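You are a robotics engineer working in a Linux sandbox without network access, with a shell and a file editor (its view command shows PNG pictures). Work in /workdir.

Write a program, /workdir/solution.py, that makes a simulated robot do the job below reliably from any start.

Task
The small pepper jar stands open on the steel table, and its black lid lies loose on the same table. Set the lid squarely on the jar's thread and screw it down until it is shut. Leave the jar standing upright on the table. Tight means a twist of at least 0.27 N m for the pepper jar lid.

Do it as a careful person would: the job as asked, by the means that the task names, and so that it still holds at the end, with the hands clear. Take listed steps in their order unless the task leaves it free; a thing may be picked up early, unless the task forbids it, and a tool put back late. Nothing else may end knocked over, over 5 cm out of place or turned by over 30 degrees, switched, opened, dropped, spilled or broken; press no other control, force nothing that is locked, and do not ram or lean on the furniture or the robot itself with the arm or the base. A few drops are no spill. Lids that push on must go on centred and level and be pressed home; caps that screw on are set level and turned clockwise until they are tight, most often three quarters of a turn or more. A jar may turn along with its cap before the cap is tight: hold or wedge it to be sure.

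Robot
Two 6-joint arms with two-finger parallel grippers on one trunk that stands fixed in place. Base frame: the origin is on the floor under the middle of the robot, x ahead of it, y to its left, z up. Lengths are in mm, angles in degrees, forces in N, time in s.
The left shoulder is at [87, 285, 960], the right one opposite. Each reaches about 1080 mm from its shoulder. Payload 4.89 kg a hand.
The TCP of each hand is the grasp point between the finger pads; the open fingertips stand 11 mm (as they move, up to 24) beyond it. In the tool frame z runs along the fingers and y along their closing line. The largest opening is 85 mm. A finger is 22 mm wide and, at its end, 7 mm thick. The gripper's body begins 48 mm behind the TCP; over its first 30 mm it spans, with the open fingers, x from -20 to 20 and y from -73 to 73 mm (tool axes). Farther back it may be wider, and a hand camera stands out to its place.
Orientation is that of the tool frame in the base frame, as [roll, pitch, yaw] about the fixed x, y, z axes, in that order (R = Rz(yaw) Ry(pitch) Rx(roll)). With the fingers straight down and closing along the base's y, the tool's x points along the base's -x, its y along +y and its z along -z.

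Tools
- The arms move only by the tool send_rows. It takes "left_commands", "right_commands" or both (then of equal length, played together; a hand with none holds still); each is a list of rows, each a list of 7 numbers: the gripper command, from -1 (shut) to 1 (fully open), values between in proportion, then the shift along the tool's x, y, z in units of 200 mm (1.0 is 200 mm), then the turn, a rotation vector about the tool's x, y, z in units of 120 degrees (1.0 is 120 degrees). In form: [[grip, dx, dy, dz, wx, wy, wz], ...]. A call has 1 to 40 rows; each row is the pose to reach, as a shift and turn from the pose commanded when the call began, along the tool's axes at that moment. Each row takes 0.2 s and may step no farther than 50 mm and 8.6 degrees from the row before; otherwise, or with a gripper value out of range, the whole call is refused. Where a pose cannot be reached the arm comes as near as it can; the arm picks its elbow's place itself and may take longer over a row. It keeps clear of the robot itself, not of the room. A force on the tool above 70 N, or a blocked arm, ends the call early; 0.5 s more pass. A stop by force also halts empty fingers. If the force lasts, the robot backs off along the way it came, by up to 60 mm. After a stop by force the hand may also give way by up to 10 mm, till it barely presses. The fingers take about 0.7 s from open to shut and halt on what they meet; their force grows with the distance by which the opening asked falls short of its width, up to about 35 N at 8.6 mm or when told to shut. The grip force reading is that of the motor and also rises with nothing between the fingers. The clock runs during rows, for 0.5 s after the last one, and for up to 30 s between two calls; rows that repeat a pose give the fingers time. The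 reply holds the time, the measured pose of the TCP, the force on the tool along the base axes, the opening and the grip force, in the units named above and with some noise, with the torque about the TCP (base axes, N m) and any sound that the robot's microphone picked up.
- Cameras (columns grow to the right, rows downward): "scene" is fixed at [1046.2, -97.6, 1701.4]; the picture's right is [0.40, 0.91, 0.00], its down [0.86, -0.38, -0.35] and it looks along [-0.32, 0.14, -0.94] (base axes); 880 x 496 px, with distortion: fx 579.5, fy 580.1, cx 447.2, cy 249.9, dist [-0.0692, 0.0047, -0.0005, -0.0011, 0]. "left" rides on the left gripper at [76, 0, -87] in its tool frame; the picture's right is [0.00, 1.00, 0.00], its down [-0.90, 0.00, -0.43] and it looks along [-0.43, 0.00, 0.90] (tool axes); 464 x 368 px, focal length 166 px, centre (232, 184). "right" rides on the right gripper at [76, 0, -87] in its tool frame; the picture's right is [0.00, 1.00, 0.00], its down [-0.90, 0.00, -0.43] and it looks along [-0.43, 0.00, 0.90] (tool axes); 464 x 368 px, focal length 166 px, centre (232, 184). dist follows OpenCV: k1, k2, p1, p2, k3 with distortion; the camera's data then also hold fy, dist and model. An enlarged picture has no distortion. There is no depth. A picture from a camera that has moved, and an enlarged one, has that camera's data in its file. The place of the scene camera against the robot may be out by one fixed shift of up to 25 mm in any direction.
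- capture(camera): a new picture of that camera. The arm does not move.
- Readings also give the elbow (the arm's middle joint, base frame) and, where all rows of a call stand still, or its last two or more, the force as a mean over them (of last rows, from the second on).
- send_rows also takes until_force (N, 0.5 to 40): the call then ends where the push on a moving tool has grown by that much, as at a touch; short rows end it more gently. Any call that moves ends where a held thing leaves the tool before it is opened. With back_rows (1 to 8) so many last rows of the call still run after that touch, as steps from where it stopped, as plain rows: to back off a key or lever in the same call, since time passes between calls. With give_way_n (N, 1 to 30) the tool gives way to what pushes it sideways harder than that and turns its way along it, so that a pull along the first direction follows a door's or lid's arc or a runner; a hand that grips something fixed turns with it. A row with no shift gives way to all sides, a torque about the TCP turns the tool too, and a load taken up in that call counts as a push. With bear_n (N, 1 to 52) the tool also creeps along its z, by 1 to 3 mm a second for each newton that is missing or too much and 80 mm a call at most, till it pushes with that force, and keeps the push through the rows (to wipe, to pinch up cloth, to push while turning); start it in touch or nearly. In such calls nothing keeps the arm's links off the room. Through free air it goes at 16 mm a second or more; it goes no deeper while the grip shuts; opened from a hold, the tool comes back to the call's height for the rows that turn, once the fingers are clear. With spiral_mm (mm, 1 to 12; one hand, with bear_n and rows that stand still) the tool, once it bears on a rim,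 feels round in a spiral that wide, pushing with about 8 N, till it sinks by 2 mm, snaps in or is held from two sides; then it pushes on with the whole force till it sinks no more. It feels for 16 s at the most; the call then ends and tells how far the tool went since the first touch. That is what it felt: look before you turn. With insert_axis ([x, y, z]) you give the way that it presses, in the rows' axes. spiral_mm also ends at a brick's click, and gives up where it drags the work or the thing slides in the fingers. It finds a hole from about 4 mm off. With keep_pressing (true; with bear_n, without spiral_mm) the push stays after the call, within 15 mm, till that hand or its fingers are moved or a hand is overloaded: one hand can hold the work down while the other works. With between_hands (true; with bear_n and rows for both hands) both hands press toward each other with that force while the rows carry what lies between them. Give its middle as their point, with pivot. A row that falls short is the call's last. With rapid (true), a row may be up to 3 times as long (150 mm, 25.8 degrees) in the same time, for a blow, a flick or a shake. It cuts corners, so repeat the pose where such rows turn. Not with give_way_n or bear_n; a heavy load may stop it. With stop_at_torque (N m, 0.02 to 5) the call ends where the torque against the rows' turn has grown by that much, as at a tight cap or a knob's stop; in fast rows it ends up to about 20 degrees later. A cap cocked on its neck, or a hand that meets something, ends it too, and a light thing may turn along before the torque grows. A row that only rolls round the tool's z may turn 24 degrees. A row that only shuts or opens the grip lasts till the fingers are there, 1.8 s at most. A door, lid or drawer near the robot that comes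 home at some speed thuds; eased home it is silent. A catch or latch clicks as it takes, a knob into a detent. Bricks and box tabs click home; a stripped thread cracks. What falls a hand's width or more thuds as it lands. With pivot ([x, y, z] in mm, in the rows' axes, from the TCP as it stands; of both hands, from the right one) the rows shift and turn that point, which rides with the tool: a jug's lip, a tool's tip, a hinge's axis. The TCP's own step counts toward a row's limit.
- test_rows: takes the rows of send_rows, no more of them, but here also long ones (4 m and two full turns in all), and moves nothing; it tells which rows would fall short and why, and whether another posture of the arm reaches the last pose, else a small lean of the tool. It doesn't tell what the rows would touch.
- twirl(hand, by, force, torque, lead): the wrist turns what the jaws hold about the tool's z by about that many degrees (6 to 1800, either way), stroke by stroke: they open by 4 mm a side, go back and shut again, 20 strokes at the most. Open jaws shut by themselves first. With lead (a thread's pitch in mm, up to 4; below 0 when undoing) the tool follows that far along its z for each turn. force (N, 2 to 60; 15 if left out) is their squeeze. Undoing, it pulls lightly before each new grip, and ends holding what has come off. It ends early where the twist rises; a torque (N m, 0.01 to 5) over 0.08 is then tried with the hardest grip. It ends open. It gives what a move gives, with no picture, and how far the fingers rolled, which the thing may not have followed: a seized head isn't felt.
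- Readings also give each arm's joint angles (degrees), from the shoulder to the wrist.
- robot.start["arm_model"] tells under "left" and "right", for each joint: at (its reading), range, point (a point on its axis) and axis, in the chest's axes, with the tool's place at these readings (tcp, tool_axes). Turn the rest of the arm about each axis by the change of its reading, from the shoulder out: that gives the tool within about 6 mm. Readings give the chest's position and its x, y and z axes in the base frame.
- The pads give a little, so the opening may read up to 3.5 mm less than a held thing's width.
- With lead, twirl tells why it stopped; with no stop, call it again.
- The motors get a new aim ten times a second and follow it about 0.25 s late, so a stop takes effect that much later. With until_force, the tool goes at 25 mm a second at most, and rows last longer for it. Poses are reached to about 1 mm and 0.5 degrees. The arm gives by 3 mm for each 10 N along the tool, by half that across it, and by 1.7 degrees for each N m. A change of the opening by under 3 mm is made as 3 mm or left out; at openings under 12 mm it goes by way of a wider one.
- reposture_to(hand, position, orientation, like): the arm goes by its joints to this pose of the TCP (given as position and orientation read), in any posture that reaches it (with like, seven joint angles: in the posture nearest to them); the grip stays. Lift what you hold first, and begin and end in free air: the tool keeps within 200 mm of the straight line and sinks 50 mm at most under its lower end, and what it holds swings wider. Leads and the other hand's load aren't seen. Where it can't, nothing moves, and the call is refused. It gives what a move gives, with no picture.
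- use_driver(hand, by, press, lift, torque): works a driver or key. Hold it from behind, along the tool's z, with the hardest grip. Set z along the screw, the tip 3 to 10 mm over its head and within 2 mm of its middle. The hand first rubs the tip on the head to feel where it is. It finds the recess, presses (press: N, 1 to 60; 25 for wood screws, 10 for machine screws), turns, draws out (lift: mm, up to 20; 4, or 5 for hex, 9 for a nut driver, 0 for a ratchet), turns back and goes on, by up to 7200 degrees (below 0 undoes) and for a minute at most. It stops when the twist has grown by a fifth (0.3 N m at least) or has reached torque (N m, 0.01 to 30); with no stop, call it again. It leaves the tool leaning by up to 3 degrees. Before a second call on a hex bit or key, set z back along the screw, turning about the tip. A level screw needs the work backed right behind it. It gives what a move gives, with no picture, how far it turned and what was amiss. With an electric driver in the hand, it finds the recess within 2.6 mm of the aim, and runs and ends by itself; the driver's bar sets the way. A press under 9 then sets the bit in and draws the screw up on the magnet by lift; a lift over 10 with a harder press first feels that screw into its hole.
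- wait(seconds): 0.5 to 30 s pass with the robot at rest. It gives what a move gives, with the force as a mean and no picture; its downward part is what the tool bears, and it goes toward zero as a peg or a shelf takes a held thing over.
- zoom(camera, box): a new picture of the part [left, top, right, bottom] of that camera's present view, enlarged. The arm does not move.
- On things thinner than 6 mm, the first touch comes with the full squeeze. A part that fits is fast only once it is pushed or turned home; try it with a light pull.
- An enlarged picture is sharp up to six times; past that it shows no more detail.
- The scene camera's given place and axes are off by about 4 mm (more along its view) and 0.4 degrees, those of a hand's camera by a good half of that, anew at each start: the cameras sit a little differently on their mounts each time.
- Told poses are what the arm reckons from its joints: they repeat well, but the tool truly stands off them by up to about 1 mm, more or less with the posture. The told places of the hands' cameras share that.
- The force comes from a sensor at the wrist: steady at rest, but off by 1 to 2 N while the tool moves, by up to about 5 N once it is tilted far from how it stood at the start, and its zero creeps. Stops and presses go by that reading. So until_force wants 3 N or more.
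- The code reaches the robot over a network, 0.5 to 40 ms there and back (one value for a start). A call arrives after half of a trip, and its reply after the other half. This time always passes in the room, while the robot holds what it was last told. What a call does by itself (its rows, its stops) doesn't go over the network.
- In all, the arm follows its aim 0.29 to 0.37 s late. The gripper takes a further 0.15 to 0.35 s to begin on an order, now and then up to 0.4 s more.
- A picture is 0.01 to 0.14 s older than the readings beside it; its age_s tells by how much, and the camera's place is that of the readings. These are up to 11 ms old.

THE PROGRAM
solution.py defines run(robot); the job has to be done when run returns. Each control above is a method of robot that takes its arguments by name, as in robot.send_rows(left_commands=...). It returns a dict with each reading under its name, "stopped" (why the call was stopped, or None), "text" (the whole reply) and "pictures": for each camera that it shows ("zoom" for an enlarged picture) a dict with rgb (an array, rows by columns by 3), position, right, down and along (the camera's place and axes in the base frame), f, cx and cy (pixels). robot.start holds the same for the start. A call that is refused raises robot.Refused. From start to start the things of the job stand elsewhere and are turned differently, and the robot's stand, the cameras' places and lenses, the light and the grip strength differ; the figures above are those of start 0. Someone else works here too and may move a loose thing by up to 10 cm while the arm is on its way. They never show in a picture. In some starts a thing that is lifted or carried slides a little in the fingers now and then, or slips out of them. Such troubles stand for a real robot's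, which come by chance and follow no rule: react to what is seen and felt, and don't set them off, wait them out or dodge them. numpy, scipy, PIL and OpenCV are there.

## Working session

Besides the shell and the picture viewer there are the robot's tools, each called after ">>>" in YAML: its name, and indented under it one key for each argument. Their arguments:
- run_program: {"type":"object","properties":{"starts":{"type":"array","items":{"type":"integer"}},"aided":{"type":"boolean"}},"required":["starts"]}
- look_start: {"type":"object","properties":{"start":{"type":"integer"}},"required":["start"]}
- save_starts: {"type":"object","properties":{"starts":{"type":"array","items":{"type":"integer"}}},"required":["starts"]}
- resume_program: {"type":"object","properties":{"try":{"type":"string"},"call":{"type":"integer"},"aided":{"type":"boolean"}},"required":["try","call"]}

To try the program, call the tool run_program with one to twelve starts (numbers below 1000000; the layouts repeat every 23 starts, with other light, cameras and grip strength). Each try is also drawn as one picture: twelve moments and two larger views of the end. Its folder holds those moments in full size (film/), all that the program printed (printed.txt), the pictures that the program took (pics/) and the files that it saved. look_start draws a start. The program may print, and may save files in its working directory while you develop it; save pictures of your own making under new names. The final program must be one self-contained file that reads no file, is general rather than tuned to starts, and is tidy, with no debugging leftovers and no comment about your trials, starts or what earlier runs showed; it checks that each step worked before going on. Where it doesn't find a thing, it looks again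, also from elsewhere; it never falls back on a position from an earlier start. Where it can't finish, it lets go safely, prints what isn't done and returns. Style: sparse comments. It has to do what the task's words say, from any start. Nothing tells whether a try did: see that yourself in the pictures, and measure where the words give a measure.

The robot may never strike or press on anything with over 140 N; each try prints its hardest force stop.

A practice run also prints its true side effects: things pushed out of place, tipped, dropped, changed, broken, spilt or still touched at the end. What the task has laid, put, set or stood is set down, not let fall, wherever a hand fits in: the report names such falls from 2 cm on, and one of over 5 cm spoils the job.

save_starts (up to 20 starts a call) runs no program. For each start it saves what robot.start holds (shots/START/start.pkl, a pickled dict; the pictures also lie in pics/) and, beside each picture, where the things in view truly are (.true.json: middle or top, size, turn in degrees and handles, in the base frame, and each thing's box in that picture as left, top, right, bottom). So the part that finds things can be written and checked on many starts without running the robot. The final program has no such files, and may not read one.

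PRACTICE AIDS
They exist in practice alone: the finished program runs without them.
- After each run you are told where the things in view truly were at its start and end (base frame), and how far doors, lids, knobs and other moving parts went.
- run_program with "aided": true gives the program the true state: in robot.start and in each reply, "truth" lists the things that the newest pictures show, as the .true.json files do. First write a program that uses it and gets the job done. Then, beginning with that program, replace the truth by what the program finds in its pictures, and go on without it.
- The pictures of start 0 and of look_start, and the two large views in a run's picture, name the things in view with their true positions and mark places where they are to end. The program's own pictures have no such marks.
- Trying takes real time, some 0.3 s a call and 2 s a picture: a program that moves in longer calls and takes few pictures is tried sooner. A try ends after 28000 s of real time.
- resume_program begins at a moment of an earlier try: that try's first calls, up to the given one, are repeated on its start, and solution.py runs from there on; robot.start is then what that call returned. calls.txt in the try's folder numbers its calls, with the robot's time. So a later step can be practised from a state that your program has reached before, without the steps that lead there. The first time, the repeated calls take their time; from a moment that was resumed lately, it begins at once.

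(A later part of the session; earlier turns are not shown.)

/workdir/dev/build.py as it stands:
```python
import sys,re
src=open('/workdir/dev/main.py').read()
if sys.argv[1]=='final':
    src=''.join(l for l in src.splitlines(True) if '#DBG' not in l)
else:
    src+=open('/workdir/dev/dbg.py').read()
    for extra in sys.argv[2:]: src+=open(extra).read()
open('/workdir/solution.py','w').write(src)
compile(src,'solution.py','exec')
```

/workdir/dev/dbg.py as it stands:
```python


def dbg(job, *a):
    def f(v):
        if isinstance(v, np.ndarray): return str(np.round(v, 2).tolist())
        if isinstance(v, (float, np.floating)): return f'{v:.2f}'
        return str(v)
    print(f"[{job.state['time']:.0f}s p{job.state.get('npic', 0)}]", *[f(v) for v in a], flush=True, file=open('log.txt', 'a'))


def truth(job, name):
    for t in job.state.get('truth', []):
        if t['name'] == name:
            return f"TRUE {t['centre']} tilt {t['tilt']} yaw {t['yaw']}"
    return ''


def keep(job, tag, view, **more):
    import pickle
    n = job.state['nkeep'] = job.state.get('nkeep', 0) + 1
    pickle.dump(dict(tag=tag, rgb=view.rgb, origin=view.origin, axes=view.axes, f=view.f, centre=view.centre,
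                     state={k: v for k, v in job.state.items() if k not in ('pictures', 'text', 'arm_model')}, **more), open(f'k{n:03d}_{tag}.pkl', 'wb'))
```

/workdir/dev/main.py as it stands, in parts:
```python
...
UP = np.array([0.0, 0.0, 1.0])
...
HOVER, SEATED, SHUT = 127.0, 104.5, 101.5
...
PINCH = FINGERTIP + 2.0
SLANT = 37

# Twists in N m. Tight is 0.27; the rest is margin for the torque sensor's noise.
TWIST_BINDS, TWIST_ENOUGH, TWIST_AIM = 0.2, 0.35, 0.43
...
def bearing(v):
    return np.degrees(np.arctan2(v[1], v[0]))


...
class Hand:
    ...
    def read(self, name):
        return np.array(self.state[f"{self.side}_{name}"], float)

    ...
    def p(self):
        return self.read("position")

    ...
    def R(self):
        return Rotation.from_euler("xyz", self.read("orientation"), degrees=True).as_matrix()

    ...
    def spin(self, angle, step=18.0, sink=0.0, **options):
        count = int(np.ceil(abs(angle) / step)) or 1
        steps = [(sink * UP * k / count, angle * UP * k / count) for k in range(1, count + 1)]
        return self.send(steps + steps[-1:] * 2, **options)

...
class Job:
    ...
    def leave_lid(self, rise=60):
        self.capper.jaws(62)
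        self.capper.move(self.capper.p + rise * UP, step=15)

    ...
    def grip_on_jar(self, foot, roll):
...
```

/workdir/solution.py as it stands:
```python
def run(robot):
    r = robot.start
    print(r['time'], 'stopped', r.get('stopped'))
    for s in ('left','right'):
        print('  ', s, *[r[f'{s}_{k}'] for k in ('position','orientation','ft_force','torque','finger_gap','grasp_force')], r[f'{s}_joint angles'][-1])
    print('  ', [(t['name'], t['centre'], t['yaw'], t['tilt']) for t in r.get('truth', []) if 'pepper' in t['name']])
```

```bash
cd /workdir && grep -l "screw.*stopped in" runs/*/log.txt | head -30; for f in $(grep -l "screw.*stopped in" runs/*/log.txt | tail -4); do echo $f; grep "\] screw" $f | cut -c1-120; done; python3 - <<'E'
import glob,re,numpy as np
first=[];jump=[];fin=[]
for f in glob.glob('/workdir/runs/02[2-5]*/log.txt')+glob.glob('/workdir/runs/01[5-8]*/log.txt'):
    r=np.array([[float(a),float(b)] for a,b in re.findall(r'\] screw (\S+) (\S+)',open(f).read())])
    if len(r)<3: continue
    jump.append(np.diff(r[:,1]).max()); fin.append(r[-1,0])
print(np.round(np.sort(jump),2)); print(np.round(np.sort(fin)))
E
grep -n "def screw" -A22 dev/main.py; grep -n "def cap" -A45 dev/main.py
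```

```text
runs/019_start10/log.txt
runs/019_start5/log.txt
runs/019_start10/log.txt
[131s p21] screw 200.10 0.02 [1.1, -0.2, 3.2] 841.50 0.70 51.3 None TRUE [805.0, 43.0, 835.0] tilt 14 yaw -17.0 TRUE [80
[134s p21] screw 220.10 0.03 [1.6, -0.1, 2.9] 841.70 0.69 51.3 None TRUE [805.0, 44.0, 835.0] tilt 14 yaw -37.0 TRUE [80
[136s p21] screw 239.90 0.02 [0.4, -2.7, 3.3] 841.80 0.65 51.3 None TRUE [806.0, 45.0, 835.0] tilt 14 yaw -57.0 TRUE [80
[138s p21] screw 259.90 0.05 [0.4, -2.7, 5.1] 841.80 0.66 51.3 None TRUE [807.0, 44.0, 835.0] tilt 14 yaw -77.0 TRUE [80
[141s p21] screw 280.00 0.05 [-0.1, -2.7, 5.4] 841.90 0.61 51.3 None TRUE [808.0, 44.0, 836.0] tilt 14 yaw -97.0 TRUE [8
[143s p21] screw 300.10 0.03 [-1.9, -3.3, 5.7] 841.80 0.56 51.3 None TRUE [809.0, 45.0, 836.0] tilt 14 yaw -117.0 TRUE [
[146s p21] screw 320.10 0.02 [-2.9, -3.3, 6.0] 841.80 0.58 51.3 None TRUE [810.0, 44.0, 835.0] tilt 14 yaw -137.0 TRUE [
[148s p21] screw 340.10 0.05 [-3.1, -3.6, 5.7] 841.60 0.56 51.3 None TRUE [810.0, 43.0, 835.0] tilt 13 yaw -157.0 TRUE [
[151s p21] screw 360.20 0.06 [-2.2, -3.0, 5.9] 841.60 0.62 51.3 None TRUE [810.0, 42.0, 835.0] tilt 13 yaw -177.0 TRUE [
[153s p21] screw 379.90 0.04 [-2.8, -1.5, 5.5] 841.50 0.58 51.3 None TRUE [810.0, 42.0, 835.0] tilt 13 yaw 164.0 TRUE [8
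[156s p21] screw 400.10 0.04 [-2.5, -1.0, 5.9] 841.40 0.52 51.3 None TRUE [809.0, 41.0, 835.0] tilt 13 yaw 143.0 TRUE [8
[158s p21] screw 420.30 0.03 [-2.2, -0.8, 5.6] 841.20 0.61 51.3 None TRUE [809.0, 40.0, 835.0] tilt 13 yaw 123.0 TRUE [8
[161s p21] screw 440.20 0.03 [-1.2, 1.3, 7.2] 841.10 0.63 51.3 None TRUE [808.0, 40.0, 835.0] tilt 13 yaw 103.0 TRUE [80
[163s p21] screw 460.10 0.03 [-0.9, 1.5, 6.9] 841.10 0.69 51.3 None TRUE [807.0, 40.0, 835.0] tilt 13 yaw 83.0 TRUE [808
[166s p21] screw 480.00 0.04 [0.3, 1.8, 7.0] 841.10 0.74 51.3 None TRUE [806.0, 40.0, 835.0] tilt 13 yaw 63.0 TRUE [808.
[168s p21] screw 500.20 0.05 [1.4, 1.9, 7.1] 841.10 0.68 51.3 None TRUE [805.0, 41.0, 835.0] tilt 12 yaw 43.0 TRUE [807.
[170s p21] screw 514.80 0.04 [0.9, 0.6, 6.5] 841.00 0.75 51.3 None TRUE [805.0, 41.0, 835.0] tilt 12 yaw 29.0 TRUE [807.
[195s p22] screw 534.60 0.04 [0.5, -3.4, 1.6] 848.20 0.72 51.3 None TRUE [807.0, 43.0, 833.0] tilt 1 yaw 12.0 TRUE [807.
[197s p22] screw 554.80 0.06 [-0.1, -2.8, 1.2] 848.00 0.75 51.3 None TRUE [807.0, 42.0, 833.0] tilt 1 yaw -8.0 TRUE [808
[200s p22] screw 574.70 0.05 [-0.2, -3.6, 0.9] 847.70 0.81 51.3 None TRUE [807.0, 43.0, 833.0] tilt 1 yaw -28.0 TRUE [80
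[202s p22] screw 594.70 0.05 [0.4, -3.5, 0.9] 847.50 0.81 51.3 None TRUE [807.0, 43.0, 832.0] tilt 1 yaw -48.0 TRUE [808
[205s p22] screw 614.40 0.06 [-0.1, -4.0, 0.9] 847.50 0.79 51.3 None TRUE [807.0, 43.0, 832.0] tilt 1 yaw -68.0 TRUE [80
[207s p22] screw 634.60 0.06 [-0.2, -3.6, 1.2] 847.30 0.65 51.3 None TRUE [807.0, 43.0, 832.0] tilt 1 yaw -88.0 TRUE [80
[210s p22] screw 654.70 0.05 [0.2, -4.0, 0.9] 847.00 0.69 51.3 None TRUE [807.0, 43.0, 832.0] tilt 0 yaw -108.0 TRUE [80
[212s p22] screw 674.80 0.06 [-0.2, -3.6, 1.2] 846.90 0.72 51.3 None TRUE [808.0, 43.0, 831.0] tilt 0 yaw -128.0 TRUE [8
[215s p22] screw 694.60 0.06 [-0.3, -3.2, 1.5] 846.60 0.68 51.3 None TRUE [807.0, 43.0, 831.0] tilt 0 yaw -148.0 TRUE [8
[217s p22] screw 714.60 0.05 [0.3, -3.0, 1.1] 846.40 0.68 51.3 None TRUE [807.0, 42.0, 831.0] tilt 0 yaw -168.0 TRUE [80
[220s p22] screw 734.70 0.05 [0.4, -3.2, 1.0] 846.10 0.72 51.3 None TRUE [807.0, 42.0, 831.0] tilt 0 yaw 172.0 TRUE [808
[222s p22] screw 754.70 0.05 [0.1, -3.1, 0.7] 845.80 0.75 51.3 None TRUE [807.0, 42.0, 831.0] tilt 0 yaw 152.0 TRUE [808
[224s p22] screw 770.30 -0.21 [-0.5, -1.4, 0.0] 845.40 0.88 51.3 stopped in row 7 (right hand): TRUE [807.0, 42.0, 830.0
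[225s p22] screw 772.90 -0.35 [0.1, 0.0, 0.4] 845.00 1.09 51.3 stopped in row 3 (right hand): TRUE [807.0, 42.0, 830.0] 
[226s p22] screw 775.00 -0.40 [-0.2, 0.1, 0.9] 845.00 1.18 51.3 stopped in row 3 (right hand): TRUE [807.0, 42.0, 830.0]
[227s p22] screw 777.60 -0.41 [-0.3, 0.8, 0.9] 845.00 1.08 51.3 stopped in row 3 (right hand): TRUE [807.0, 42.0, 829.0]
[229s p22] screw 780.00 -0.42 [-0.1, 0.9, 0.5] 844.90 1.14 51.3 stopped in row 3 (right hand): TRUE [807.0, 41.0, 829.0]
[230s p22] screw 782.60 -0.40 [-0.1, 0.4, 0.3] 844.90 1.08 51.3 stopped in row 3 (right hand): TRUE [807.0, 41.0, 829.0]
[231s p22] screw 785.20 -0.28 [-0.4, 0.5, 0.8] 844.60 0.95 51.3 stopped in row 3 (right hand): TRUE [807.0, 41.0, 829.0]
[232s p22] screw 787.50 -0.41 [-0.1, 0.3, 0.6] 844.60 1.08 51.3 stopped in row 3 (right hand): TRUE [807.0, 40.0, 829.0]
[233s p22] screw 789.80 -0.33 [-0.1, 0.3, 0.6] 844.50 1.10 51.3 stopped in row 3 (right hand): TRUE [806.0, 40.0, 829.0]
[234s p22] screw 791.80 -0.11 [-0.2, 0.8, 0.9] 844.50 0.78 51.3 stopped in row 3 (right hand): TRUE [806.0, 40.0, 829.0]
[235s p22] screw 793.20 -0.01 [0.0, -0.1, 0.8] 844.50 0.70 51.3 stopped in row 3 (right hand): TRUE [806.0, 40.0, 829.0]
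[236s p22] screw 794.30 -0.01 [-0.5, 0.3, 0.9] 844.50 0.59 51.3 stopped in row 3 (right hand): TRUE [806.0, 39.0, 829.0]
[237s p22] screw 795.30 -0.03 [-0.2, 0.0, 1.0] 844.70 0.75 51.3 stopped in row 3 (right hand): TRUE [806.0, 39.0, 829.0]
[238s p22] screw 796.30 -0.04 [-0.5, -0.5, 0.9] 844.70 0.87 51.3 stopped in row 3 (right hand): TRUE [806.0, 39.0, 829.0
[239s p22] screw 797.60 -0.15 [-1.1, -0.2, 1.3] 844.80 0.98 51.3 stopped in row 3 (right hand): TRUE [805.0, 39.0, 829.0
[240s p22] screw 799.10 -0.14 [-0.5, 0.1, 1.0] 844.80 0.90 51.3 stopped in row 3 (right hand): TRUE [805.0, 38.0, 829.0]
[241s p22] screw 800.40 -0.07 [-0.9, 0.3, 0.8] 844.80 0.77 51.3 stopped in row 3 (right hand): TRUE [805.0, 38.0, 829.0]
[242s p22] screw 801.50 0.04 [-0.7, -0.6, 0.9] 844.80 0.61 51.3 stopped in row 3 (right hand): TRUE [805.0, 38.0, 829.0]
[243s p22] screw 802.70 -0.28 [-0.9, 0.6, 0.8] 844.80 1.00 51.3 stopped in row 3 (right hand): TRUE [804.0, 38.0, 829.0]
[244s p22] screw 805.20 -0.41 [-0.6, -0.2, 0.5] 844.80 1.20 51.3 stopped in row 3 (right hand): TRUE [804.0, 38.0, 829.0
[245s p22] screw 808.00 -0.41 [-0.3, 0.6, -0.1] 844.70 1.27 51.3 stopped in row 3 (right hand): TRUE [803.0, 38.0, 829.0
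[246s p22] screw 810.50 -0.34 [-0.8, 0.2, 0.8] 844.70 1.06 51.3 stopped in row 3 (right hand): TRUE [803.0, 38.0, 829.0]
[247s p22] screw 813.20 -0.41 [-0.9, 0.9, 0.8] 844.70 1.00 50.8 stopped in row 3 (right hand): TRUE [802.0, 37.0, 830.0]
[249s p22] screw 815.60 -0.42 [-1.0, 0.2, 0.6] 844.70 1.05 50.8 stopped in row 4 (right hand): TRUE [802.0, 37.0, 830.0]
[250s p22] screw 818.20 -0.42 [-0.9, 0.7, 0.4] 845.10 1.14 50.5 stopped in row 3 (right hand): TRUE [802.0, 37.0, 830.0]
[251s p22] screw 820.80 -0.40 [0.6, -0.4, 0.6] 845.10 1.13 49.9 stopped in row 3 (right hand): TRUE [802.0, 37.0, 830.0]
[252s p22] screw 823.20 -0.35 [0.4, 0.0, 0.4] 845.10 1.07 49.6 stopped in row 3 (right hand): TRUE [802.0, 37.0, 830.0] 
[253s p22] screw 825.40 -0.24 [0.1, 0.1, 0.7] 845.00 0.89 49.6 stopped in row 3 (right hand): TRUE [802.0, 37.0, 830.0] 
[270s p23] screw 827.10 -0.28 [0.7, -0.6, 0.8] 846.70 1.06 49.6 stopped in row 3 (right hand): TRUE [801.0, 40.0, 829.0]
[272s p23] screw 828.60 -0.04 [0.1, -0.6, 1.4] 846.60 0.84 49.6 stopped in row 3 (right hand): TRUE [801.0, 39.0, 829.0]
[273s p23] screw 829.80 -0.02 [0.2, -0.3, 0.7] 846.60 0.74 49.6 stopped in row 3 (right hand): TRUE [801.0, 39.0, 829.0]
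[274s p23] screw 830.80 -0.16 [-0.2, -0.2, 0.9] 846.70 0.82 49.6 stopped in row 3 (right hand): TRUE [800.0, 39.0, 829.0
[275s p23] screw 831.80 -0.04 [-0.5, -0.3, 0.3] 846.60 0.80 49.9 stopped in row 3 (right hand): TRUE [800.0, 39.0, 829.0
[276s p23] screw 832.80 0.00 [0.3, -0.5, 1.0] 846.60 0.65 49.9 stopped in row 3 (right hand): TRUE [800.0, 39.0, 829.0] 
[276s p23] screw 833.40 0.05 [0.2, -0.8, 0.6] 846.60 0.67 49.9 stopped in row 3 (right hand): TRUE [800.0, 39.0, 829.0] 
[278s p23] screw 834.20 -0.04 [-0.4, -0.5, 0.5] 846.60 0.76 49.9 stopped in row 3 (right hand): TRUE [799.0, 38.0, 829.0
[278s p23] screw 835.20 0.02 [-0.7, -0.2, 0.6] 846.60 0.68 49.9 stopped in row 3 (right hand): TRUE [799.0, 38.0, 829.0]
[279s p23] screw 836.40 -0.01 [-0.7, -0.8, 0.9] 846.60 0.64 49.9 stopped in row 3 (right hand): TRUE [799.0, 38.0, 829.0
[280s p23] screw 837.60 -0.03 [0.3, 0.2, 0.7] 846.50 0.65 49.9 stopped in row 3 (right hand): TRUE [798.0, 38.0, 829.0] 
[281s p23] screw 838.70 -0.06 [0.6, -0.4, 0.9] 846.50 0.63 49.9 stopped in row 3 (right hand): TRUE [798.0, 38.0, 829.0]
[282s p23] screw 840.00 -0.02 [-0.3, 0.4, 0.7] 846.50 0.69 50.5 stopped in row 3 (right hand): TRUE [798.0, 38.0, 829.0]
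[283s p23] screw 840.70 0.02 [-0.3, -0.4, 0.4] 846.60 0.64 50.5 stopped in row 3 (right hand): TRUE [798.0, 38.0, 829.0]
[284s p23] screw 841.70 0.00 [0.0, -0.8, 0.9] 846.60 0.65 50.5 stopped in row 3 (right hand): TRUE [797.0, 38.0, 829.0] 
[285s p23] screw 842.40 0.02 [-0.4, -0.4, 1.2] 846.60 0.47 50.5 stopped in row 3 (right hand): TRUE [797.0, 38.0, 829.0]
[286s p23] screw 843.60 -0.14 [-0.9, -0.3, 0.8] 846.60 0.80 50.5 stopped in row 3 (right hand): TRUE [797.0, 38.0, 830.0
[287s p23] screw 845.10 -0.19 [-0.9, 0.0, 0.8] 846.50 0.70 50.8 stopped in row 3 (right hand): TRUE [797.0, 38.0, 830.0]
[288s p23] screw 846.50 -0.13 [-0.3, 0.2, 0.8] 846.50 0.75 50.8 stopped in row 3 (right hand): TRUE [796.0, 38.0, 830.0]
[289s p23] screw 847.80 -0.03 [-0.3, -0.4, 0.9] 846.50 0.57 50.8 stopped in row 3 (right hand): TRUE [796.0, 38.0, 830.0
[290s p23] screw 848.80 0.04 [-0.3, -0.2, 0.6] 846.50 0.48 50.8 stopped in row 3 (right hand): TRUE [796.0, 38.0, 830.0]
[291s p23] screw 849.90 -0.18 [-0.2, 0.3, 0.8] 846.60 0.73 50.8 stopped in row 3 (right hand): TRUE [796.0, 38.0, 830.0]
[292s p23] screw 851.60 -0.06 [-0.3, 0.2, 0.6] 846.60 0.58 50.8 stopped in row 3 (right hand): TRUE [796.0, 38.0, 830.0]
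[293s p23] screw 852.90 -0.09 [-0.1, 0.4, 1.2] 846.60 0.71 51.3 stopped in row 3 (right hand): TRUE [796.0, 38.0, 830.0]
[294s p23] screw 854.70 -0.22 [-0.6, 0.1, 0.7] 846.80 0.82 51.3 stopped in row 3 (right hand): TRUE [795.0, 38.0, 830.0]
[296s p23] screw 856.10 0.01 [0.2, -0.1, -0.3] 846.70 0.56 51.3 stopped in row 3 (right hand): TRUE [795.0, 38.0, 830.0]
[296s p23] screw 857.20 -0.24 [-0.9, 0.3, 0.6] 846.70 0.80 51.3 stopped in row 3 (right hand): TRUE [795.0, 38.0, 830.0]
[298s p23] screw 859.00 -0.24 [-0.8, -0.3, 0.6] 846.80 0.84 51.3 stopped in row 3 (right hand): TRUE [794.0, 38.0, 830.0
[298s p23] screw 860.40 -0.04 [-0.6, 0.3, 0.3] 846.70 0.62 51.3 stopped in row 3 (right hand): TRUE [794.0, 38.0, 830.0]
[300s p23] screw 861.60 0.04 [0.2, -0.6, 0.6] 846.70 0.53 51.6 stopped in row 3 (right hand): TRUE [794.0, 38.0, 830.0] 
[301s p23] screw 862.60 0.04 [-0.4, -0.7, 0.6] 846.70 0.52 51.6 stopped in row 3 (right hand): TRUE [794.0, 38.0, 830.0]
[302s p23] screw 863.90 -0.05 [-0.3, -0.5, 0.9] 846.70 0.53 51.6 stopped in row 3 (right hand): TRUE [794.0, 38.0, 830.0
[303s p23] screw 865.40 0.00 [-0.3, -0.4, 0.3] 846.70 0.61 51.9 stopped in row 3 (right hand): TRUE [794.0, 38.0, 830.0]
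[304s p23] screw 867.40 -0.18 [-0.2, 0.2, 0.0] 846.70 0.77 51.6 stopped in row 3 (right hand): TRUE [793.0, 38.0, 830.0]
[305s p23] screw 870.40 -0.34 [-1.2, -0.2, 0.8] 846.60 0.88 51.3 stopped in row 4 (right hand): TRUE [793.0, 39.0, 830.0
[306s p23] screw 872.70 -0.13 [-1.0, 0.0, 0.7] 846.60 0.67 50.8 stopped in row 3 (right hand): TRUE [793.0, 39.0, 830.0]
[307s p23] screw 874.30 -0.10 [-0.7, 0.0, 0.9] 846.80 0.53 50.5 stopped in row 3 (right hand): TRUE [792.0, 39.0, 830.0]
[308s p23] screw 875.50 -0.03 [0.1, 0.0, 1.1] 846.80 0.45 50.5 stopped in row 3 (right hand): TRUE [792.0, 39.0, 830.0] 
[309s p23] screw 876.60 -0.19 [0.5, 0.0, 1.1] 846.80 0.65 49.9 stopped in row 3 (right hand): TRUE [792.0, 39.0, 830.0] 
[310s p23] screw 878.50 -0.22 [0.2, -0.4, 0.1] 846.70 0.75 49.6 stopped in row 3 (right hand): TRUE [792.0, 39.0, 830.0]
[325s p24] screw 881.10 -0.36 [1.1, -1.1, 1.0] 844.10 0.79 49.6 stopped in row 3 (right hand): TRUE [791.0, 40.0, 830.0]
[326s p24] screw 884.30 -0.45 [1.5, -0.2, 0.3] 844.10 0.88 49.6 stopped in row 4 (right hand): TRUE [790.0, 41.0, 830.0]
[328s p24] screw 887.30 -0.41 [1.7, -0.8, 0.8] 844.00 0.81 49.6 stopped in row 4 (right hand): TRUE [790.0, 41.0, 830.0]
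[329s p24] screw 890.90 -0.46 [1.2, -0.7, 1.1] 844.30 0.99 49.6 stopped in row 4 (right hand): TRUE [789.0, 41.0, 830.0]
[350s p25] screw 893.50 -0.24 [1.7, -0.5, 1.5] 849.20 0.62 49.6 stopped in row 3 (right hand): TRUE [789.0, 41.0, 829.0]
[371s p26] screw 896.70 -0.29 [1.0, 0.6, 1.1] 845.10 0.80 49.6 stopped in row 3 (right hand): TRUE [788.0, 40.0, 829.0] 
runs/019_start5/log.txt
[136s p22] screw 19.80 0.03 [-0.2, -3.3, 3.6] 841.50 -0.43 51.7 None TRUE [732.0, -24.0, 835.0] tilt 22 yaw -25.0 TRUE [
[138s p22] screw 39.90 0.00 [0.2, -1.9, 2.2] 841.40 -0.41 51.7 None TRUE [732.0, -23.0, 834.0] tilt 22 yaw -45.0 TRUE [7
[141s p22] screw 59.90 0.00 [0.7, -1.5, 2.6] 841.50 -0.44 51.7 None TRUE [732.0, -22.0, 834.0] tilt 22 yaw -65.0 TRUE [7
[143s p22] screw 79.90 0.02 [-1.5, -0.4, 3.1] 841.50 -0.43 51.7 None TRUE [733.0, -22.0, 834.0] tilt 22 yaw -85.0 TRUE [
[146s p22] screw 99.70 0.01 [-1.2, -0.2, 3.5] 841.20 -0.43 51.7 None TRUE [734.0, -21.0, 834.0] tilt 21 yaw -105.0 TRUE 
[148s p22] screw 119.80 0.03 [-0.5, 0.8, 5.0] 841.10 -0.44 51.7 None TRUE [735.0, -21.0, 834.0] tilt 22 yaw -125.0 TRUE 
[151s p22] screw 139.70 0.02 [-1.5, 0.8, 4.8] 841.10 -0.42 51.7 None TRUE [736.0, -21.0, 834.0] tilt 21 yaw -145.0 TRUE 
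[153s p22] screw 159.70 0.03 [0.8, 2.0, 4.6] 841.30 -0.45 51.7 None TRUE [737.0, -22.0, 834.0] tilt 21 yaw -165.0 TRUE [
[156s p22] screw 179.70 0.01 [1.3, 1.8, 4.1] 841.30 -0.43 51.7 None TRUE [737.0, -23.0, 834.0] tilt 21 yaw 175.0 TRUE [7
[158s p22] screw 200.00 0.03 [2.4, 1.3, 3.9] 841.40 -0.45 51.7 None TRUE [737.0, -23.0, 834.0] tilt 21 yaw 155.0 TRUE [7
[161s p22] screw 219.90 0.04 [2.1, 1.1, 5.7] 841.20 -0.45 51.7 None TRUE [737.0, -25.0, 834.0] tilt 21 yaw 135.0 TRUE [7
[164s p22] screw 239.80 0.02 [1.9, 1.3, 6.5] 841.00 -0.47 51.7 None TRUE [737.0, -25.0, 834.0] tilt 21 yaw 115.0 TRUE [7
[167s p22] screw 259.90 0.02 [3.5, -0.1, 5.8] 841.10 -0.41 51.7 None TRUE [736.0, -26.0, 834.0] tilt 21 yaw 95.0 TRUE [7
[170s p22] screw 279.90 0.02 [3.5, -1.2, 6.6] 841.20 -0.41 51.7 None TRUE [735.0, -27.0, 834.0] tilt 21 yaw 75.0 TRUE [7
[172s p22] screw 299.90 0.03 [1.5, -1.7, 6.8] 841.00 -0.42 51.7 None TRUE [735.0, -27.0, 834.0] tilt 21 yaw 55.0 TRUE [7
[176s p22] screw 319.80 0.03 [1.4, -2.5, 7.2] 841.00 -0.42 51.7 None TRUE [734.0, -26.0, 834.0] tilt 20 yaw 35.0 TRUE [7
[178s p22] screw 334.90 0.03 [0.6, -2.1, 7.2] 840.80 -0.42 51.7 None TRUE [733.0, -26.0, 834.0] tilt 20 yaw 20.0 TRUE [7
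[198s p23] screw 354.60 -0.01 [0.1, -3.9, 2.3] 842.60 -0.37 51.7 None TRUE [733.0, -24.0, 834.0] tilt 19 yaw 0.0 TRUE [7
[201s p23] screw 374.60 0.02 [-1.5, -2.7, 2.6] 842.60 -0.35 51.7 None TRUE [733.0, -24.0, 834.0] tilt 19 yaw -20.0 TRUE 
[203s p23] screw 394.60 0.04 [-2.0, -2.0, 3.1] 842.40 -0.44 51.7 None TRUE [733.0, -23.0, 834.0] tilt 19 yaw -40.0 TRUE 
[206s p23] screw 414.70 0.00 [-1.8, -2.3, 4.6] 842.30 -0.36 51.7 None TRUE [734.0, -22.0, 834.0] tilt 19 yaw -60.0 TRUE 
< truncated lines 129-169 >
...screw 950.00 0.01 [0.8, 0.5, 0.5] 844.80 -0.41 51.7 stopped in row 3 (right hand): TRUE [733.0, -26.0, 829.0]
[308s p24] screw 950.70 0.01 [0.4, 0.5, 0.2] 844.70 -0.43 51.7 stopped in row 3 (right hand): TRUE [732.0, -27.0, 829.0]
[308s p24] screw 951.50 0.06 [0.6, 0.1, -0.1] 844.70 -0.53 51.7 stopped in row 3 (right hand): TRUE [732.0, -27.0, 829.0
[309s p24] screw 952.20 0.06 [0.1, -0.9, 0.1] 844.70 -0.43 51.7 stopped in row 3 (right hand): TRUE [732.0, -27.0, 829.0
[310s p24] screw 952.90 0.04 [0.7, -0.5, 0.2] 844.70 -0.50 51.7 stopped in row 3 (right hand): TRUE [732.0, -27.0, 829.0
[311s p24] screw 953.50 0.09 [0.6, -0.4, 0.0] 844.70 -0.46 51.7 stopped in row 3 (right hand): TRUE [731.0, -28.0, 829.0
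[312s p24] screw 954.30 0.01 [0.3, 0.0, 0.3] 844.70 -0.48 51.7 stopped in row 3 (right hand): TRUE [731.0, -28.0, 829.0]
[313s p24] screw 954.90 0.06 [0.4, -0.6, 0.3] 844.70 -0.46 51.7 stopped in row 3 (right hand): TRUE [731.0, -28.0, 829.0
[314s p24] screw 955.70 0.01 [0.1, 0.3, 0.0] 844.70 -0.50 51.7 stopped in row 3 (right hand): TRUE [731.0, -28.0, 829.0]
[315s p24] screw 956.20 0.04 [0.8, -0.2, 0.4] 844.70 -0.45 51.7 stopped in row 3 (right hand): TRUE [731.0, -28.0, 829.0
[316s p24] screw 957.10 0.04 [0.5, 0.0, 0.1] 844.80 -0.43 51.7 stopped in row 3 (right hand): TRUE [730.0, -28.0, 829.0]
[317s p24] screw 957.70 0.03 [0.1, -0.9, 0.1] 844.80 -0.47 51.7 stopped in row 3 (right hand): TRUE [730.0, -28.0, 829.0
[318s p24] screw 958.60 -0.04 [0.4, -0.4, 0.0] 844.80 -0.38 51.7 stopped in row 3 (right hand): TRUE [730.0, -29.0, 829.
[336s p25] screw 959.70 -0.10 [-0.2, -0.8, 0.8] 846.00 -0.25 51.7 stopped in row 3 (right hand): TRUE [730.0, -26.0, 829
[337s p25] screw 960.80 -0.01 [0.2, 0.2, 0.0] 846.00 -0.33 51.7 stopped in row 3 (right hand): TRUE [729.0, -26.0, 829.0
[338s p25] screw 962.40 -0.10 [-0.2, 0.3, 0.0] 846.00 -0.19 51.3 stopped in row 3 (right hand): TRUE [729.0, -26.0, 829.
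[339s p25] screw 963.90 -0.17 [-0.8, 0.3, 0.2] 846.00 -0.19 51.3 stopped in row 3 (right hand): TRUE [729.0, -26.0, 829.
[340s p25] screw 965.30 -0.06 [0.4, 0.2, 0.2] 845.90 -0.36 51.3 stopped in row 3 (right hand): TRUE [728.0, -26.0, 829.0
[341s p25] screw 966.50 -0.24 [0.0, 0.6, 0.4] 845.90 -0.19 51.3 stopped in row 3 (right hand): TRUE [728.0, -26.0, 829.0
[342s p25] screw 968.20 -0.12 [0.0, 0.1, 0.5] 846.10 -0.23 50.9 stopped in row 3 (right hand): TRUE [728.0, -26.0, 829.0
[343s p25] screw 969.70 -0.12 [-0.6, 0.0, 0.7] 846.20 -0.26 50.9 stopped in row 3 (right hand): TRUE [727.0, -26.0, 829.
[344s p25] screw 971.80 -0.39 [-0.3, 1.1, 0.3] 846.10 0.01 50.5 stopped in row 3 (right hand): TRUE [727.0, -26.0, 829.0
[345s p25] screw 974.50 -0.49 [0.0, -0.3, 0.7] 846.10 0.15 50.2 stopped in row 3 (right hand): TRUE [727.0, -26.0, 829.0
[346s p25] screw 976.70 -0.07 [0.4, -0.8, 0.7] 846.10 -0.31 50.2 stopped in row 4 (right hand): TRUE [726.0, -26.0, 829.
[347s p25] screw 978.00 0.03 [0.3, -0.2, 0.3] 846.10 -0.43 50.2 stopped in row 3 (right hand): TRUE [726.0, -26.0, 829.0
[348s p25] screw 978.80 0.04 [0.4, -0.4, -0.3] 846.10 -0.36 50.2 stopped in row 3 (right hand): TRUE [726.0, -26.0, 829.
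[349s p25] screw 979.40 0.12 [-0.1, -0.1, -0.1] 846.20 -0.44 50.2 stopped in row 3 (right hand): TRUE [726.0, -26.0, 829
[350s p25] screw 980.10 0.12 [0.4, -0.3, 0.0] 846.20 -0.49 50.2 stopped in row 3 (right hand): TRUE [726.0, -27.0, 829.0
[351s p25] screw 980.60 0.12 [0.3, 0.4, 0.4] 846.20 -0.47 50.2 stopped in row 3 (right hand): TRUE [725.0, -27.0, 829.0]
[352s p25] screw 981.20 0.12 [0.1, 0.0, 0.0] 846.10 -0.48 50.2 stopped in row 3 (right hand): TRUE [725.0, -27.0, 829.0]
[353s p25] screw 981.70 0.07 [-0.1, 0.2, 1.4] 846.10 -0.40 50.2 stopped in row 3 (right hand): TRUE [725.0, -27.0, 829.0
[354s p25] screw 982.40 0.10 [0.3, 0.1, 0.4] 846.10 -0.49 50.2 stopped in row 3 (right hand): TRUE [725.0, -27.0, 829.0]
[355s p25] screw 983.40 0.09 [0.5, 0.0, 0.2] 846.10 -0.44 50.2 stopped in row 3 (right hand): TRUE [725.0, -27.0, 829.0]
[356s p25] screw 984.00 0.06 [0.0, -0.3, -0.1] 846.10 -0.39 50.2 stopped in row 3 (right hand): TRUE [724.0, -27.0, 829.
[357s p25] screw 984.80 0.09 [0.1, -0.1, 0.1] 846.10 -0.42 50.2 stopped in row 3 (right hand): TRUE [724.0, -27.0, 829.0
[358s p25] screw 985.50 0.09 [0.8, -0.7, 0.8] 846.10 -0.47 50.2 stopped in row 3 (right hand): TRUE [724.0, -27.0, 829.0
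[359s p25] screw 986.10 0.12 [0.2, -0.4, -0.1] 846.10 -0.39 50.2 stopped in row 3 (right hand): TRUE [724.0, -27.0, 829.
[360s p25] screw 986.60 0.09 [0.1, -0.3, 0.3] 846.10 -0.49 50.2 stopped in row 3 (right hand): TRUE [724.0, -27.0, 829.0
[361s p25] screw 987.50 0.06 [0.3, -0.3, 0.9] 846.00 -0.45 50.2 stopped in row 3 (right hand): TRUE [723.0, -28.0, 829.0
[362s p25] screw 988.30 0.12 [-0.2, -0.3, 0.4] 846.00 -0.48 50.2 stopped in row 3 (right hand): TRUE [723.0, -28.0, 829.
[362s p25] screw 988.90 0.07 [0.5, 0.4, 0.4] 846.00 -0.40 50.2 stopped in row 3 (right hand): TRUE [723.0, -28.0, 829.0]
[364s p25] screw 989.50 0.07 [0.3, 0.2, 0.4] 846.00 -0.44 50.2 stopped in row 3 (right hand): TRUE [723.0, -28.0, 829.0]
[364s p25] screw 990.10 0.12 [0.2, 0.1, -0.2] 846.10 -0.50 50.2 stopped in row 3 (right hand): TRUE [723.0, -28.0, 829.0
[365s p25] screw 990.70 0.04 [0.5, 0.0, -0.5] 846.10 -0.41 50.2 stopped in row 3 (right hand): TRUE [722.0, -28.0, 829.0
[366s p25] screw 991.90 0.09 [0.7, -0.5, 0.2] 846.20 -0.45 50.2 stopped in row 3 (right hand): TRUE [722.0, -28.0, 829.0
[367s p25] screw 992.50 0.07 [-0.1, -0.5, 0.3] 846.20 -0.43 50.2 stopped in row 3 (right hand): TRUE [722.0, -28.0, 829.
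[368s p25] screw 993.10 0.14 [-0.2, -0.4, -0.2] 846.10 -0.48 50.2 stopped in row 3 (right hand): TRUE [721.0, -28.0, 829
[369s p25] screw 993.70 0.16 [-0.4, -0.4, -0.3] 846.10 -0.49 50.2 stopped in row 3 (right hand): TRUE [721.0, -28.0, 829
[370s p25] screw 994.20 0.10 [0.1, -0.4, -0.1] 846.10 -0.48 50.2 stopped in row 3 (right hand): TRUE [721.0, -28.0, 829.
[371s p25] screw 994.80 0.15 [0.3, -0.7, 0.1] 846.20 -0.44 50.2 stopped in row 3 (right hand): TRUE [721.0, -28.0, 829.0
[372s p25] screw 995.30 0.16 [0.6, -0.4, 0.2] 846.20 -0.42 50.2 stopped in row 3 (right hand): TRUE [721.0, -28.0, 829.0
[373s p25] screw 996.50 0.07 [0.6, -0.1, -0.1] 846.20 -0.35 50.2 stopped in row 3 (right hand): TRUE [721.0, -28.0, 829.
[374s p25] screw 997.00 0.12 [0.5, -0.3, -0.2] 846.10 -0.45 50.2 stopped in row 3 (right hand): TRUE [720.0, -28.0, 829.
[393s p26] screw 997.70 0.07 [-0.1, -0.8, 1.2] 846.50 -0.38 50.2 stopped in row 3 (right hand): TRUE [720.0, -26.0, 830.
[394s p26] screw 998.80 0.01 [0.8, -0.3, -0.1] 846.50 -0.22 50.2 stopped in row 3 (right hand): TRUE [719.0, -26.0, 830.
[395s p26] screw 999.40 0.07 [0.1, -0.3, 0.4] 846.50 -0.40 50.2 stopped in row 3 (right hand): TRUE [719.0, -26.0, 830.0
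[396s p26] screw 1000.20 0.14 [-0.4, -0.7, 0.2] 846.50 -0.48 50.2 stopped in row 3 (right hand): TRUE [719.0, -26.0, 830
[397s p26] screw 1000.70 0.01 [0.8, -0.3, -0.1] 846.60 -0.33 50.2 stopped in row 3 (right hand): TRUE [719.0, -26.0, 830
[398s p26] screw 1001.40 0.06 [0.3, -0.9, 0.4] 846.60 -0.37 50.2 stopped in row 3 (right hand): TRUE [719.0, -26.0, 830.
[399s p26] screw 1002.10 -0.01 [0.6, 0.2, -0.4] 846.60 -0.33 50.2 stopped in row 3 (right hand): TRUE [718.0, -26.0, 830
[400s p26] screw 1002.70 0.05 [-0.2, -0.4, 0.3] 846.50 -0.42 50.2 stopped in row 3 (right hand): TRUE [718.0, -26.0, 830
[401s p26] screw 1003.50 0.01 [0.3, 0.0, 0.0] 846.50 -0.40 50.2 stopped in row 3 (right hand): TRUE [718.0, -26.0, 830.0
[402s p26] screw 1004.20 0.04 [0.0, -0.4, -0.2] 846.50 -0.37 50.2 stopped in row 3 (right hand): TRUE [718.0, -26.0, 830
[403s p26] screw 1004.80 0.11 [0.2, -0.6, 0.9] 846.50 -0.42 50.2 stopped in row 3 (right hand): TRUE [717.0, -26.0, 830.
[404s p26] screw 1005.40 0.10 [0.6, -0.1, 0.5] 846.50 -0.32 50.2 stopped in row 3 (right hand): TRUE [717.0, -26.0, 830.
[405s p26] screw 1006.10 0.03 [0.4, -0.2, 0.0] 846.40 -0.29 50.2 stopped in row 3 (right hand): TRUE [717.0, -26.0, 830.
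[406s p26] screw 1007.10 0.08 [0.9, 0.1, 0.1] 846.40 -0.38 50.2 stopped in row 3 (right hand): TRUE [716.0, -26.0, 830.0
[407s p26] screw 1007.70 0.07 [0.0, -0.7, 0.4] 846.40 -0.38 50.2 stopped in row 3 (right hand): TRUE [716.0, -26.0, 830.
[408s p26] screw 1008.20 0.08 [0.5, -0.1, 0.3] 846.50 -0.47 50.2 stopped in row 3 (right hand): TRUE [716.0, -26.0, 830.
[409s p26] screw 1009.30 0.02 [0.7, -0.1, -0.2] 846.50 -0.31 50.2 stopped in row 3 (right hand): TRUE [716.0, -26.0, 830
[410s p26] screw 1009.90 0.03 [0.8, 0.1, 0.1] 846.50 -0.30 50.2 stopped in row 3 (right hand): TRUE [715.0, -26.0, 830.0
[411s p26] screw 1010.60 0.11 [0.3, -0.4, 0.0] 846.60 -0.39 50.2 stopped in row 3 (right hand): TRUE [715.0, -26.0, 830.
[412s p26] screw 1011.20 0.01 [1.0, 0.3, 0.2] 846.60 -0.25 50.2 stopped in row 3 (right hand): TRUE [715.0, -26.0, 830.0
[413s p26] screw 1011.90 0.10 [-0.3, -0.7, 0.3] 846.60 -0.42 50.2 stopped in row 3 (right hand): TRUE [715.0, -26.0, 830
[414s p26] screw 1012.70 0.07 [-0.1, -0.9, 0.2] 846.50 -0.38 50.2 stopped in row 3 (right hand): TRUE [714.0, -26.0, 830
[415s p26] screw 1013.40 0.04 [0.4, -0.6, -0.5] 846.50 -0.32 50.2 stopped in row 3 (right hand): TRUE [714.0, -26.0, 830
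[416s p26] screw 1014.50 0.06 [0.5, 0.0, -0.2] 846.40 -0.24 50.2 stopped in row 3 (right hand): TRUE [713.0, -26.0, 830.
[416s p26] screw 1015.10 0.07 [0.2, -0.2, 1.2] 846.40 -0.31 50.2 stopped in row 3 (right hand): TRUE [713.0, -26.0, 830.
[417s p26] screw 1015.80 0.07 [0.3, 0.2, -0.2] 846.30 -0.39 50.2 stopped in row 3 (right hand): TRUE [713.0, -26.0, 830.
[418s p26] screw 1016.80 0.05 [1.0, 0.3, -0.7] 846.30 -0.32 50.2 stopped in row 3 (right hand): TRUE [713.0, -25.0, 830.
[419s p26] screw 1017.50 0.04 [0.8, -0.1, 0.1] 846.30 -0.31 50.2 stopped in row 3 (right hand): TRUE [713.0, -25.0, 830.
[420s p26] screw 1018.20 0.14 [0.5, -0.5, -0.1] 846.40 -0.31 50.2 stopped in row 3 (right hand): TRUE [712.0, -25.0, 830
[421s p26] screw 1018.80 0.07 [0.6, -0.1, -0.1] 846.40 -0.29 50.2 stopped in row 3 (right hand): TRUE [712.0, -25.0, 830
[422s p26] screw 1019.90 0.02 [0.6, 0.0, 0.0] 846.60 -0.29 50.2 stopped in row 3 (right hand): TRUE [711.0, -25.0, 830.0
[423s p26] screw 1021.00 -0.28 [0.8, -0.7, 0.6] 846.60 0.04 50.2 stopped in row 3 (right hand): TRUE [711.0, -25.0, 830.
[424s p26] screw 1023.20 -0.41 [1.3, -1.0, 0.2] 846.50 0.14 50.2 stopped in row 3 (right hand): TRUE [711.0, -24.0, 830.
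[425s p26] screw 1025.80 -0.35 [1.3, -1.1, 0.1] 846.50 0.16 50.2 stopped in row 3 (right hand): TRUE [710.0, -24.0, 830.
[426s p26] screw 1028.10 -0.38 [2.3, -0.5, 0.3] 846.90 0.12 50.2 stopped in row 3 (right hand): TRUE [710.0, -23.0, 830.
[428s p26] screw 1030.30 -0.39 [1.2, -1.0, 0.3] 847.00 0.19 50.2 stopped in row 3 (right hand): TRUE [709.0, -23.0, 830.
[0.11 0.12 0.12 0.12 0.13 0.13 0.13 0.13 0.14 0.14 0.14 0.14 0.14 0.14
 0.14 0.14 0.15 0.15 0.15 0.15 0.15 0.15 0.15 0.15 0.15 0.15 0.15 0.15
 0.16 0.16 0.16 0.16 0.16 0.16 0.16 0.16 0.16 0.16 0.16 0.16 0.17 0.17
 0.17 0.17 0.17 0.17 0.17 0.17 0.17 0.17 0.17 0.17 0.17 0.17 0.17 0.17
 0.17 0.17 0.17 0.18 0.18 0.18 0.18 0.19 0.19 0.2  0.2  0.21 0.21]
[261. 261. 261. 261. 261. 261. 261. 261. 261. 261. 261. 261. 261. 262.
 262. 265. 265. 265. 265. 265. 265. 265. 265. 265. 265. 265. 265. 265.
 265. 265. 265. 265. 265. 265. 265. 265. 265. 265. 265. 265. 265. 265.
 265. 265. 265. 265. 265. 265. 265. 265. 265. 265. 265. 265. 265. 265.
 265. 265. 265. 265. 265. 265. 265. 265. 265. 265. 266. 269. 273.]
1040:    def screw(self, height):
1041-        """One clockwise stroke. It ends when the lid is tight or binds early, or at the wrist's limit."""
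1042-        hand = self.capper
1043-        idle = hand.read("torque")[2]
1044-        if not self.grip_on_jar(height * UP, -165):
1045-            return
1046-        idle = (idle + hand.read("torque")[2]) / 2
1047-        start, firm, self.twist = hand.roll - self.turned, 0, 0.0
1048-        for _ in range(40):
1049-            early = self.turned < 150 and height > SHUT + 1.5
1050-            if self.twist > (TWIST_BINDS if early else TWIST_AIM) or firm > 3 or hand.roll > 165:
1051-                break
1052-            angle, step = (70, 9) if early else (20, 3) if self.twist < 0.1 else (4, 2)
1053-            angle = min(angle, 170 - hand.roll)
1054-            hand.spin(angle, step, angle / 90, stop_at_torque=0.25)
1055-            self.turned, self.twist = hand.roll - start, hand.read("torque")[2] - idle
1056-            firm += self.twist > TWIST_ENOUGH
1057-            dbg(self, 'screw', self.turned, self.twist, hand.read('ft_force'), hand.p[2], self.holder.read('torque')[2], self.holder.read('finger_gap'), truth(self, 'pepper jar lid'), truth(self, 'pepper jar'))  #DBG
1058-        self.leave_lid(35)
1059-
1060-    def take_off(self, foot):
1061-        """Undo a lid that does not sit square and put it back on the table."""
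1062-        hand = self.capper
1075:    def cap(self):
1076-        """Take the next step that the state of the jar calls for. True once it is shut and tight."""
1077-        seen = self.lid_on_jar()
1078-        if seen is None:
1079-            if self.fetch_lid():
1080-                self.carry_lid()
1081-                self.seat_lid()
1082-            else:
1083-                self.leave_jar(self.holder)
1084-            return False
1085-        foot, askew = seen
1086-        square = askew < 3.5 and foot[2] < SEATED + 2.5
1087-        shut = square and foot[2] < SHUT + 1.5
1088-        if shut and self.twist > TWIST_ENOUGH:
1089-            return True
1090-        if shut or square and self.twist < TWIST_BINDS:
1091-            self.screw(foot[2])
1092-        else:
1093-            self.take_off(foot)
1094-        return False
1095-
1096-    def work(self):
1097-        for _ in range(14):
1098-            try:
1099-                if not self.holder.load:
1100-                    self.secure_jar()
1101-                    self.find_neck()
1102-                if self.cap():
1103-                    break
1104-            except Slipped:
1105-                if norm(flat(self.capper.p - self.jar)) > 100:
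1106-                    self.lid = on_table(self.capper.p)
1107-                self.leave_lid()
1108-        else:
1109-            raise Trouble("the lid would not go on tight")
1110-        self.capper.move(self.capper.p + 90 * UP)
1111-        self.leave_jar(self.holder)
1112-        if self.see_jar(self.holder) is None and self.search_near(self.holder, JAR, self.jar, 0.45) is None:
1113-            raise Trouble("the lid is tight, but the jar was not seen standing upright")
1114-
1115-    def let_go(self):
1116-        """Set down whatever is still held, and back away from it."""
1117-        for hand in (self.capper, self.holder):
1118-            if hand.load == LID_WIDTH:
1119-                hand.load = None
1120-                hand.move(on_table(hand.p), step=5, until_force=4)
```

```bash
cd /workdir && python3 - <<'E'
s=open('dev/main.py').read()
old=s[s.index("        start, firm, self.twist = hand.roll - self.turned, 0, 0.0\n"):s.index("            self.turned, self.twist = hand.roll - start, hand.read")]
new='''        start, firm, stopped, self.twist = hand.roll - self.turned, 0, None, 0.0
        for _ in range(50):
            early = self.turned < FREE_RUN and height > SHUT + 1.5
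            if self.twist > (TWIST_BINDS if early else TWIST_AIM) or firm > 3 or hand.roll > 165:
                break
            # The wrist springs back from a torque stop, so the twist is built up in short steps without one.
            if early and not stopped:
                angle = min(70, 170 - hand.roll)
                stopped = hand.spin(angle, 7, angle / 90, stop_at_torque=0.25)
            else:
                angle = min(4 if stopped or self.twist > 0.1 else 10, 170 - hand.roll)
                hand.spin(angle, 2.5, angle / 90)
'''
s=s.replace(old,new)
s=s.replace("hand.p[2], self.holder.read('torque')[2], self.holder.read('finger_gap'), truth","hand.p[2], self.holder.read('torque')[2], self.holder.read('finger_gap'), 'STOPPED' if stopped else '', round(bearing(self.holder.R[:, 2]), 1), truth")
a="SLANT = 37\n"
assert s.count(a)==1
s=s.replace(a,"\n# Angles in degrees: the lean that turns a lid over, and how far a square lid surely turns without binding.\nSLANT, FREE_RUN = 37, 150\n")
open('dev/main.py','w').write(s)
E
cat > dev/phase.py <<'E'


_run = run
def run(robot):
    """Test: shift where the lid tightens against the program's steps."""
    import random
    rng = random.Random(int(robot.start['pictures']['scene']['rgb'].sum()))
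    mode = rng.choice(['pre', 'pre', 'hit', 'early'])
    pre = rng.uniform(1, 10) if mode == 'pre' else 0
    if mode == 'hit': pre = rng.uniform(45, 95)
    if mode == 'early': pre = rng.uniform(120, 200)
    seat = Job.seat_lid
    def seat_lid(self):
        seat(self)
        if self.grip_on_jar(SEATED * UP, -100):
            self.capper.spin(pre / 2, 7, pre / 180); self.capper.spin(pre / 2, 7, pre / 180)
            self.leave_lid(35)
        dbg(self, 'INJECT', mode, pre)
    Job.seat_lid = seat_lid
    _run(robot)
E
python3 dev/build.py dbg dev/phase.py && sed -n 10,28p solution.py && grep -n "def screw" -A26 solution.py | cut -c1-150
```

```text
UP = np.array([0.0, 0.0, 1.0])
TABLE_Z = 720.0

# Sizes in mm; heights are counted from a thing's foot.
JAR_WIDTH, JAR_HEIGHT, RING_HEIGHT = 51.0, 113.0, 96.5
LID_WIDTH, LID_HEIGHT = 44.0, 15.0
HOVER, SEATED, SHUT = 127.0, 104.5, 101.5
HOLD_HEIGHT, HOLD_LEAN = 56.0, 86.0
FINGERTIP = 21.5
PINCH = FINGERTIP + 2.0

# Angles in degrees: the lean that turns a lid over, and how far a square lid surely turns without binding.
SLANT, FREE_RUN = 37, 150

# Twists in N m. Tight is 0.27; the rest is margin for the torque sensor's noise.
TWIST_BINDS, TWIST_ENOUGH, TWIST_AIM = 0.2, 0.35, 0.43


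1042:    def screw(self, height):
1043-        """One clockwise stroke. It ends when the lid is tight or binds early, or at the wrist's limit."""
1044-        hand = self.capper
1045-        idle = hand.read("torque")[2]
1046-        if not self.grip_on_jar(height * UP, -165):
1047-            return
1048-        idle = (idle + hand.read("torque")[2]) / 2
1049-        start, firm, stopped, self.twist = hand.roll - self.turned, 0, None, 0.0
1050-        for _ in range(50):
1051-            early = self.turned < FREE_RUN and height > SHUT + 1.5
1052-            if self.twist > (TWIST_BINDS if early else TWIST_AIM) or firm > 3 or hand.roll > 165:
1053-                break
1054-            # The wrist springs back from a torque stop, so the twist is built up in short steps without one.
1055-            if early and not stopped:
1056-                angle = min(70, 170 - hand.roll)
1057-                stopped = hand.spin(angle, 7, angle / 90, stop_at_torque=0.25)
1058-            else:
1059-                angle = min(4 if stopped or self.twist > 0.1 else 10, 170 - hand.roll)
1060-                hand.spin(angle, 2.5, angle / 90)
1061-            self.turned, self.twist = hand.roll - start, hand.read("torque")[2] - idle
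1062-            firm += self.twist > TWIST_ENOUGH
1063-            dbg(self, 'screw', self.turned, self.twist, hand.read('ft_force'), hand.p[2], self.holder.read('torque')[2], self.holder.read('finger
1064-        self.leave_lid(35)
1065-
1066-    def take_off(self, foot):
1067-        """Undo a lid that does not sit square and put it back on the table."""
1068-        hand = self.capper
```

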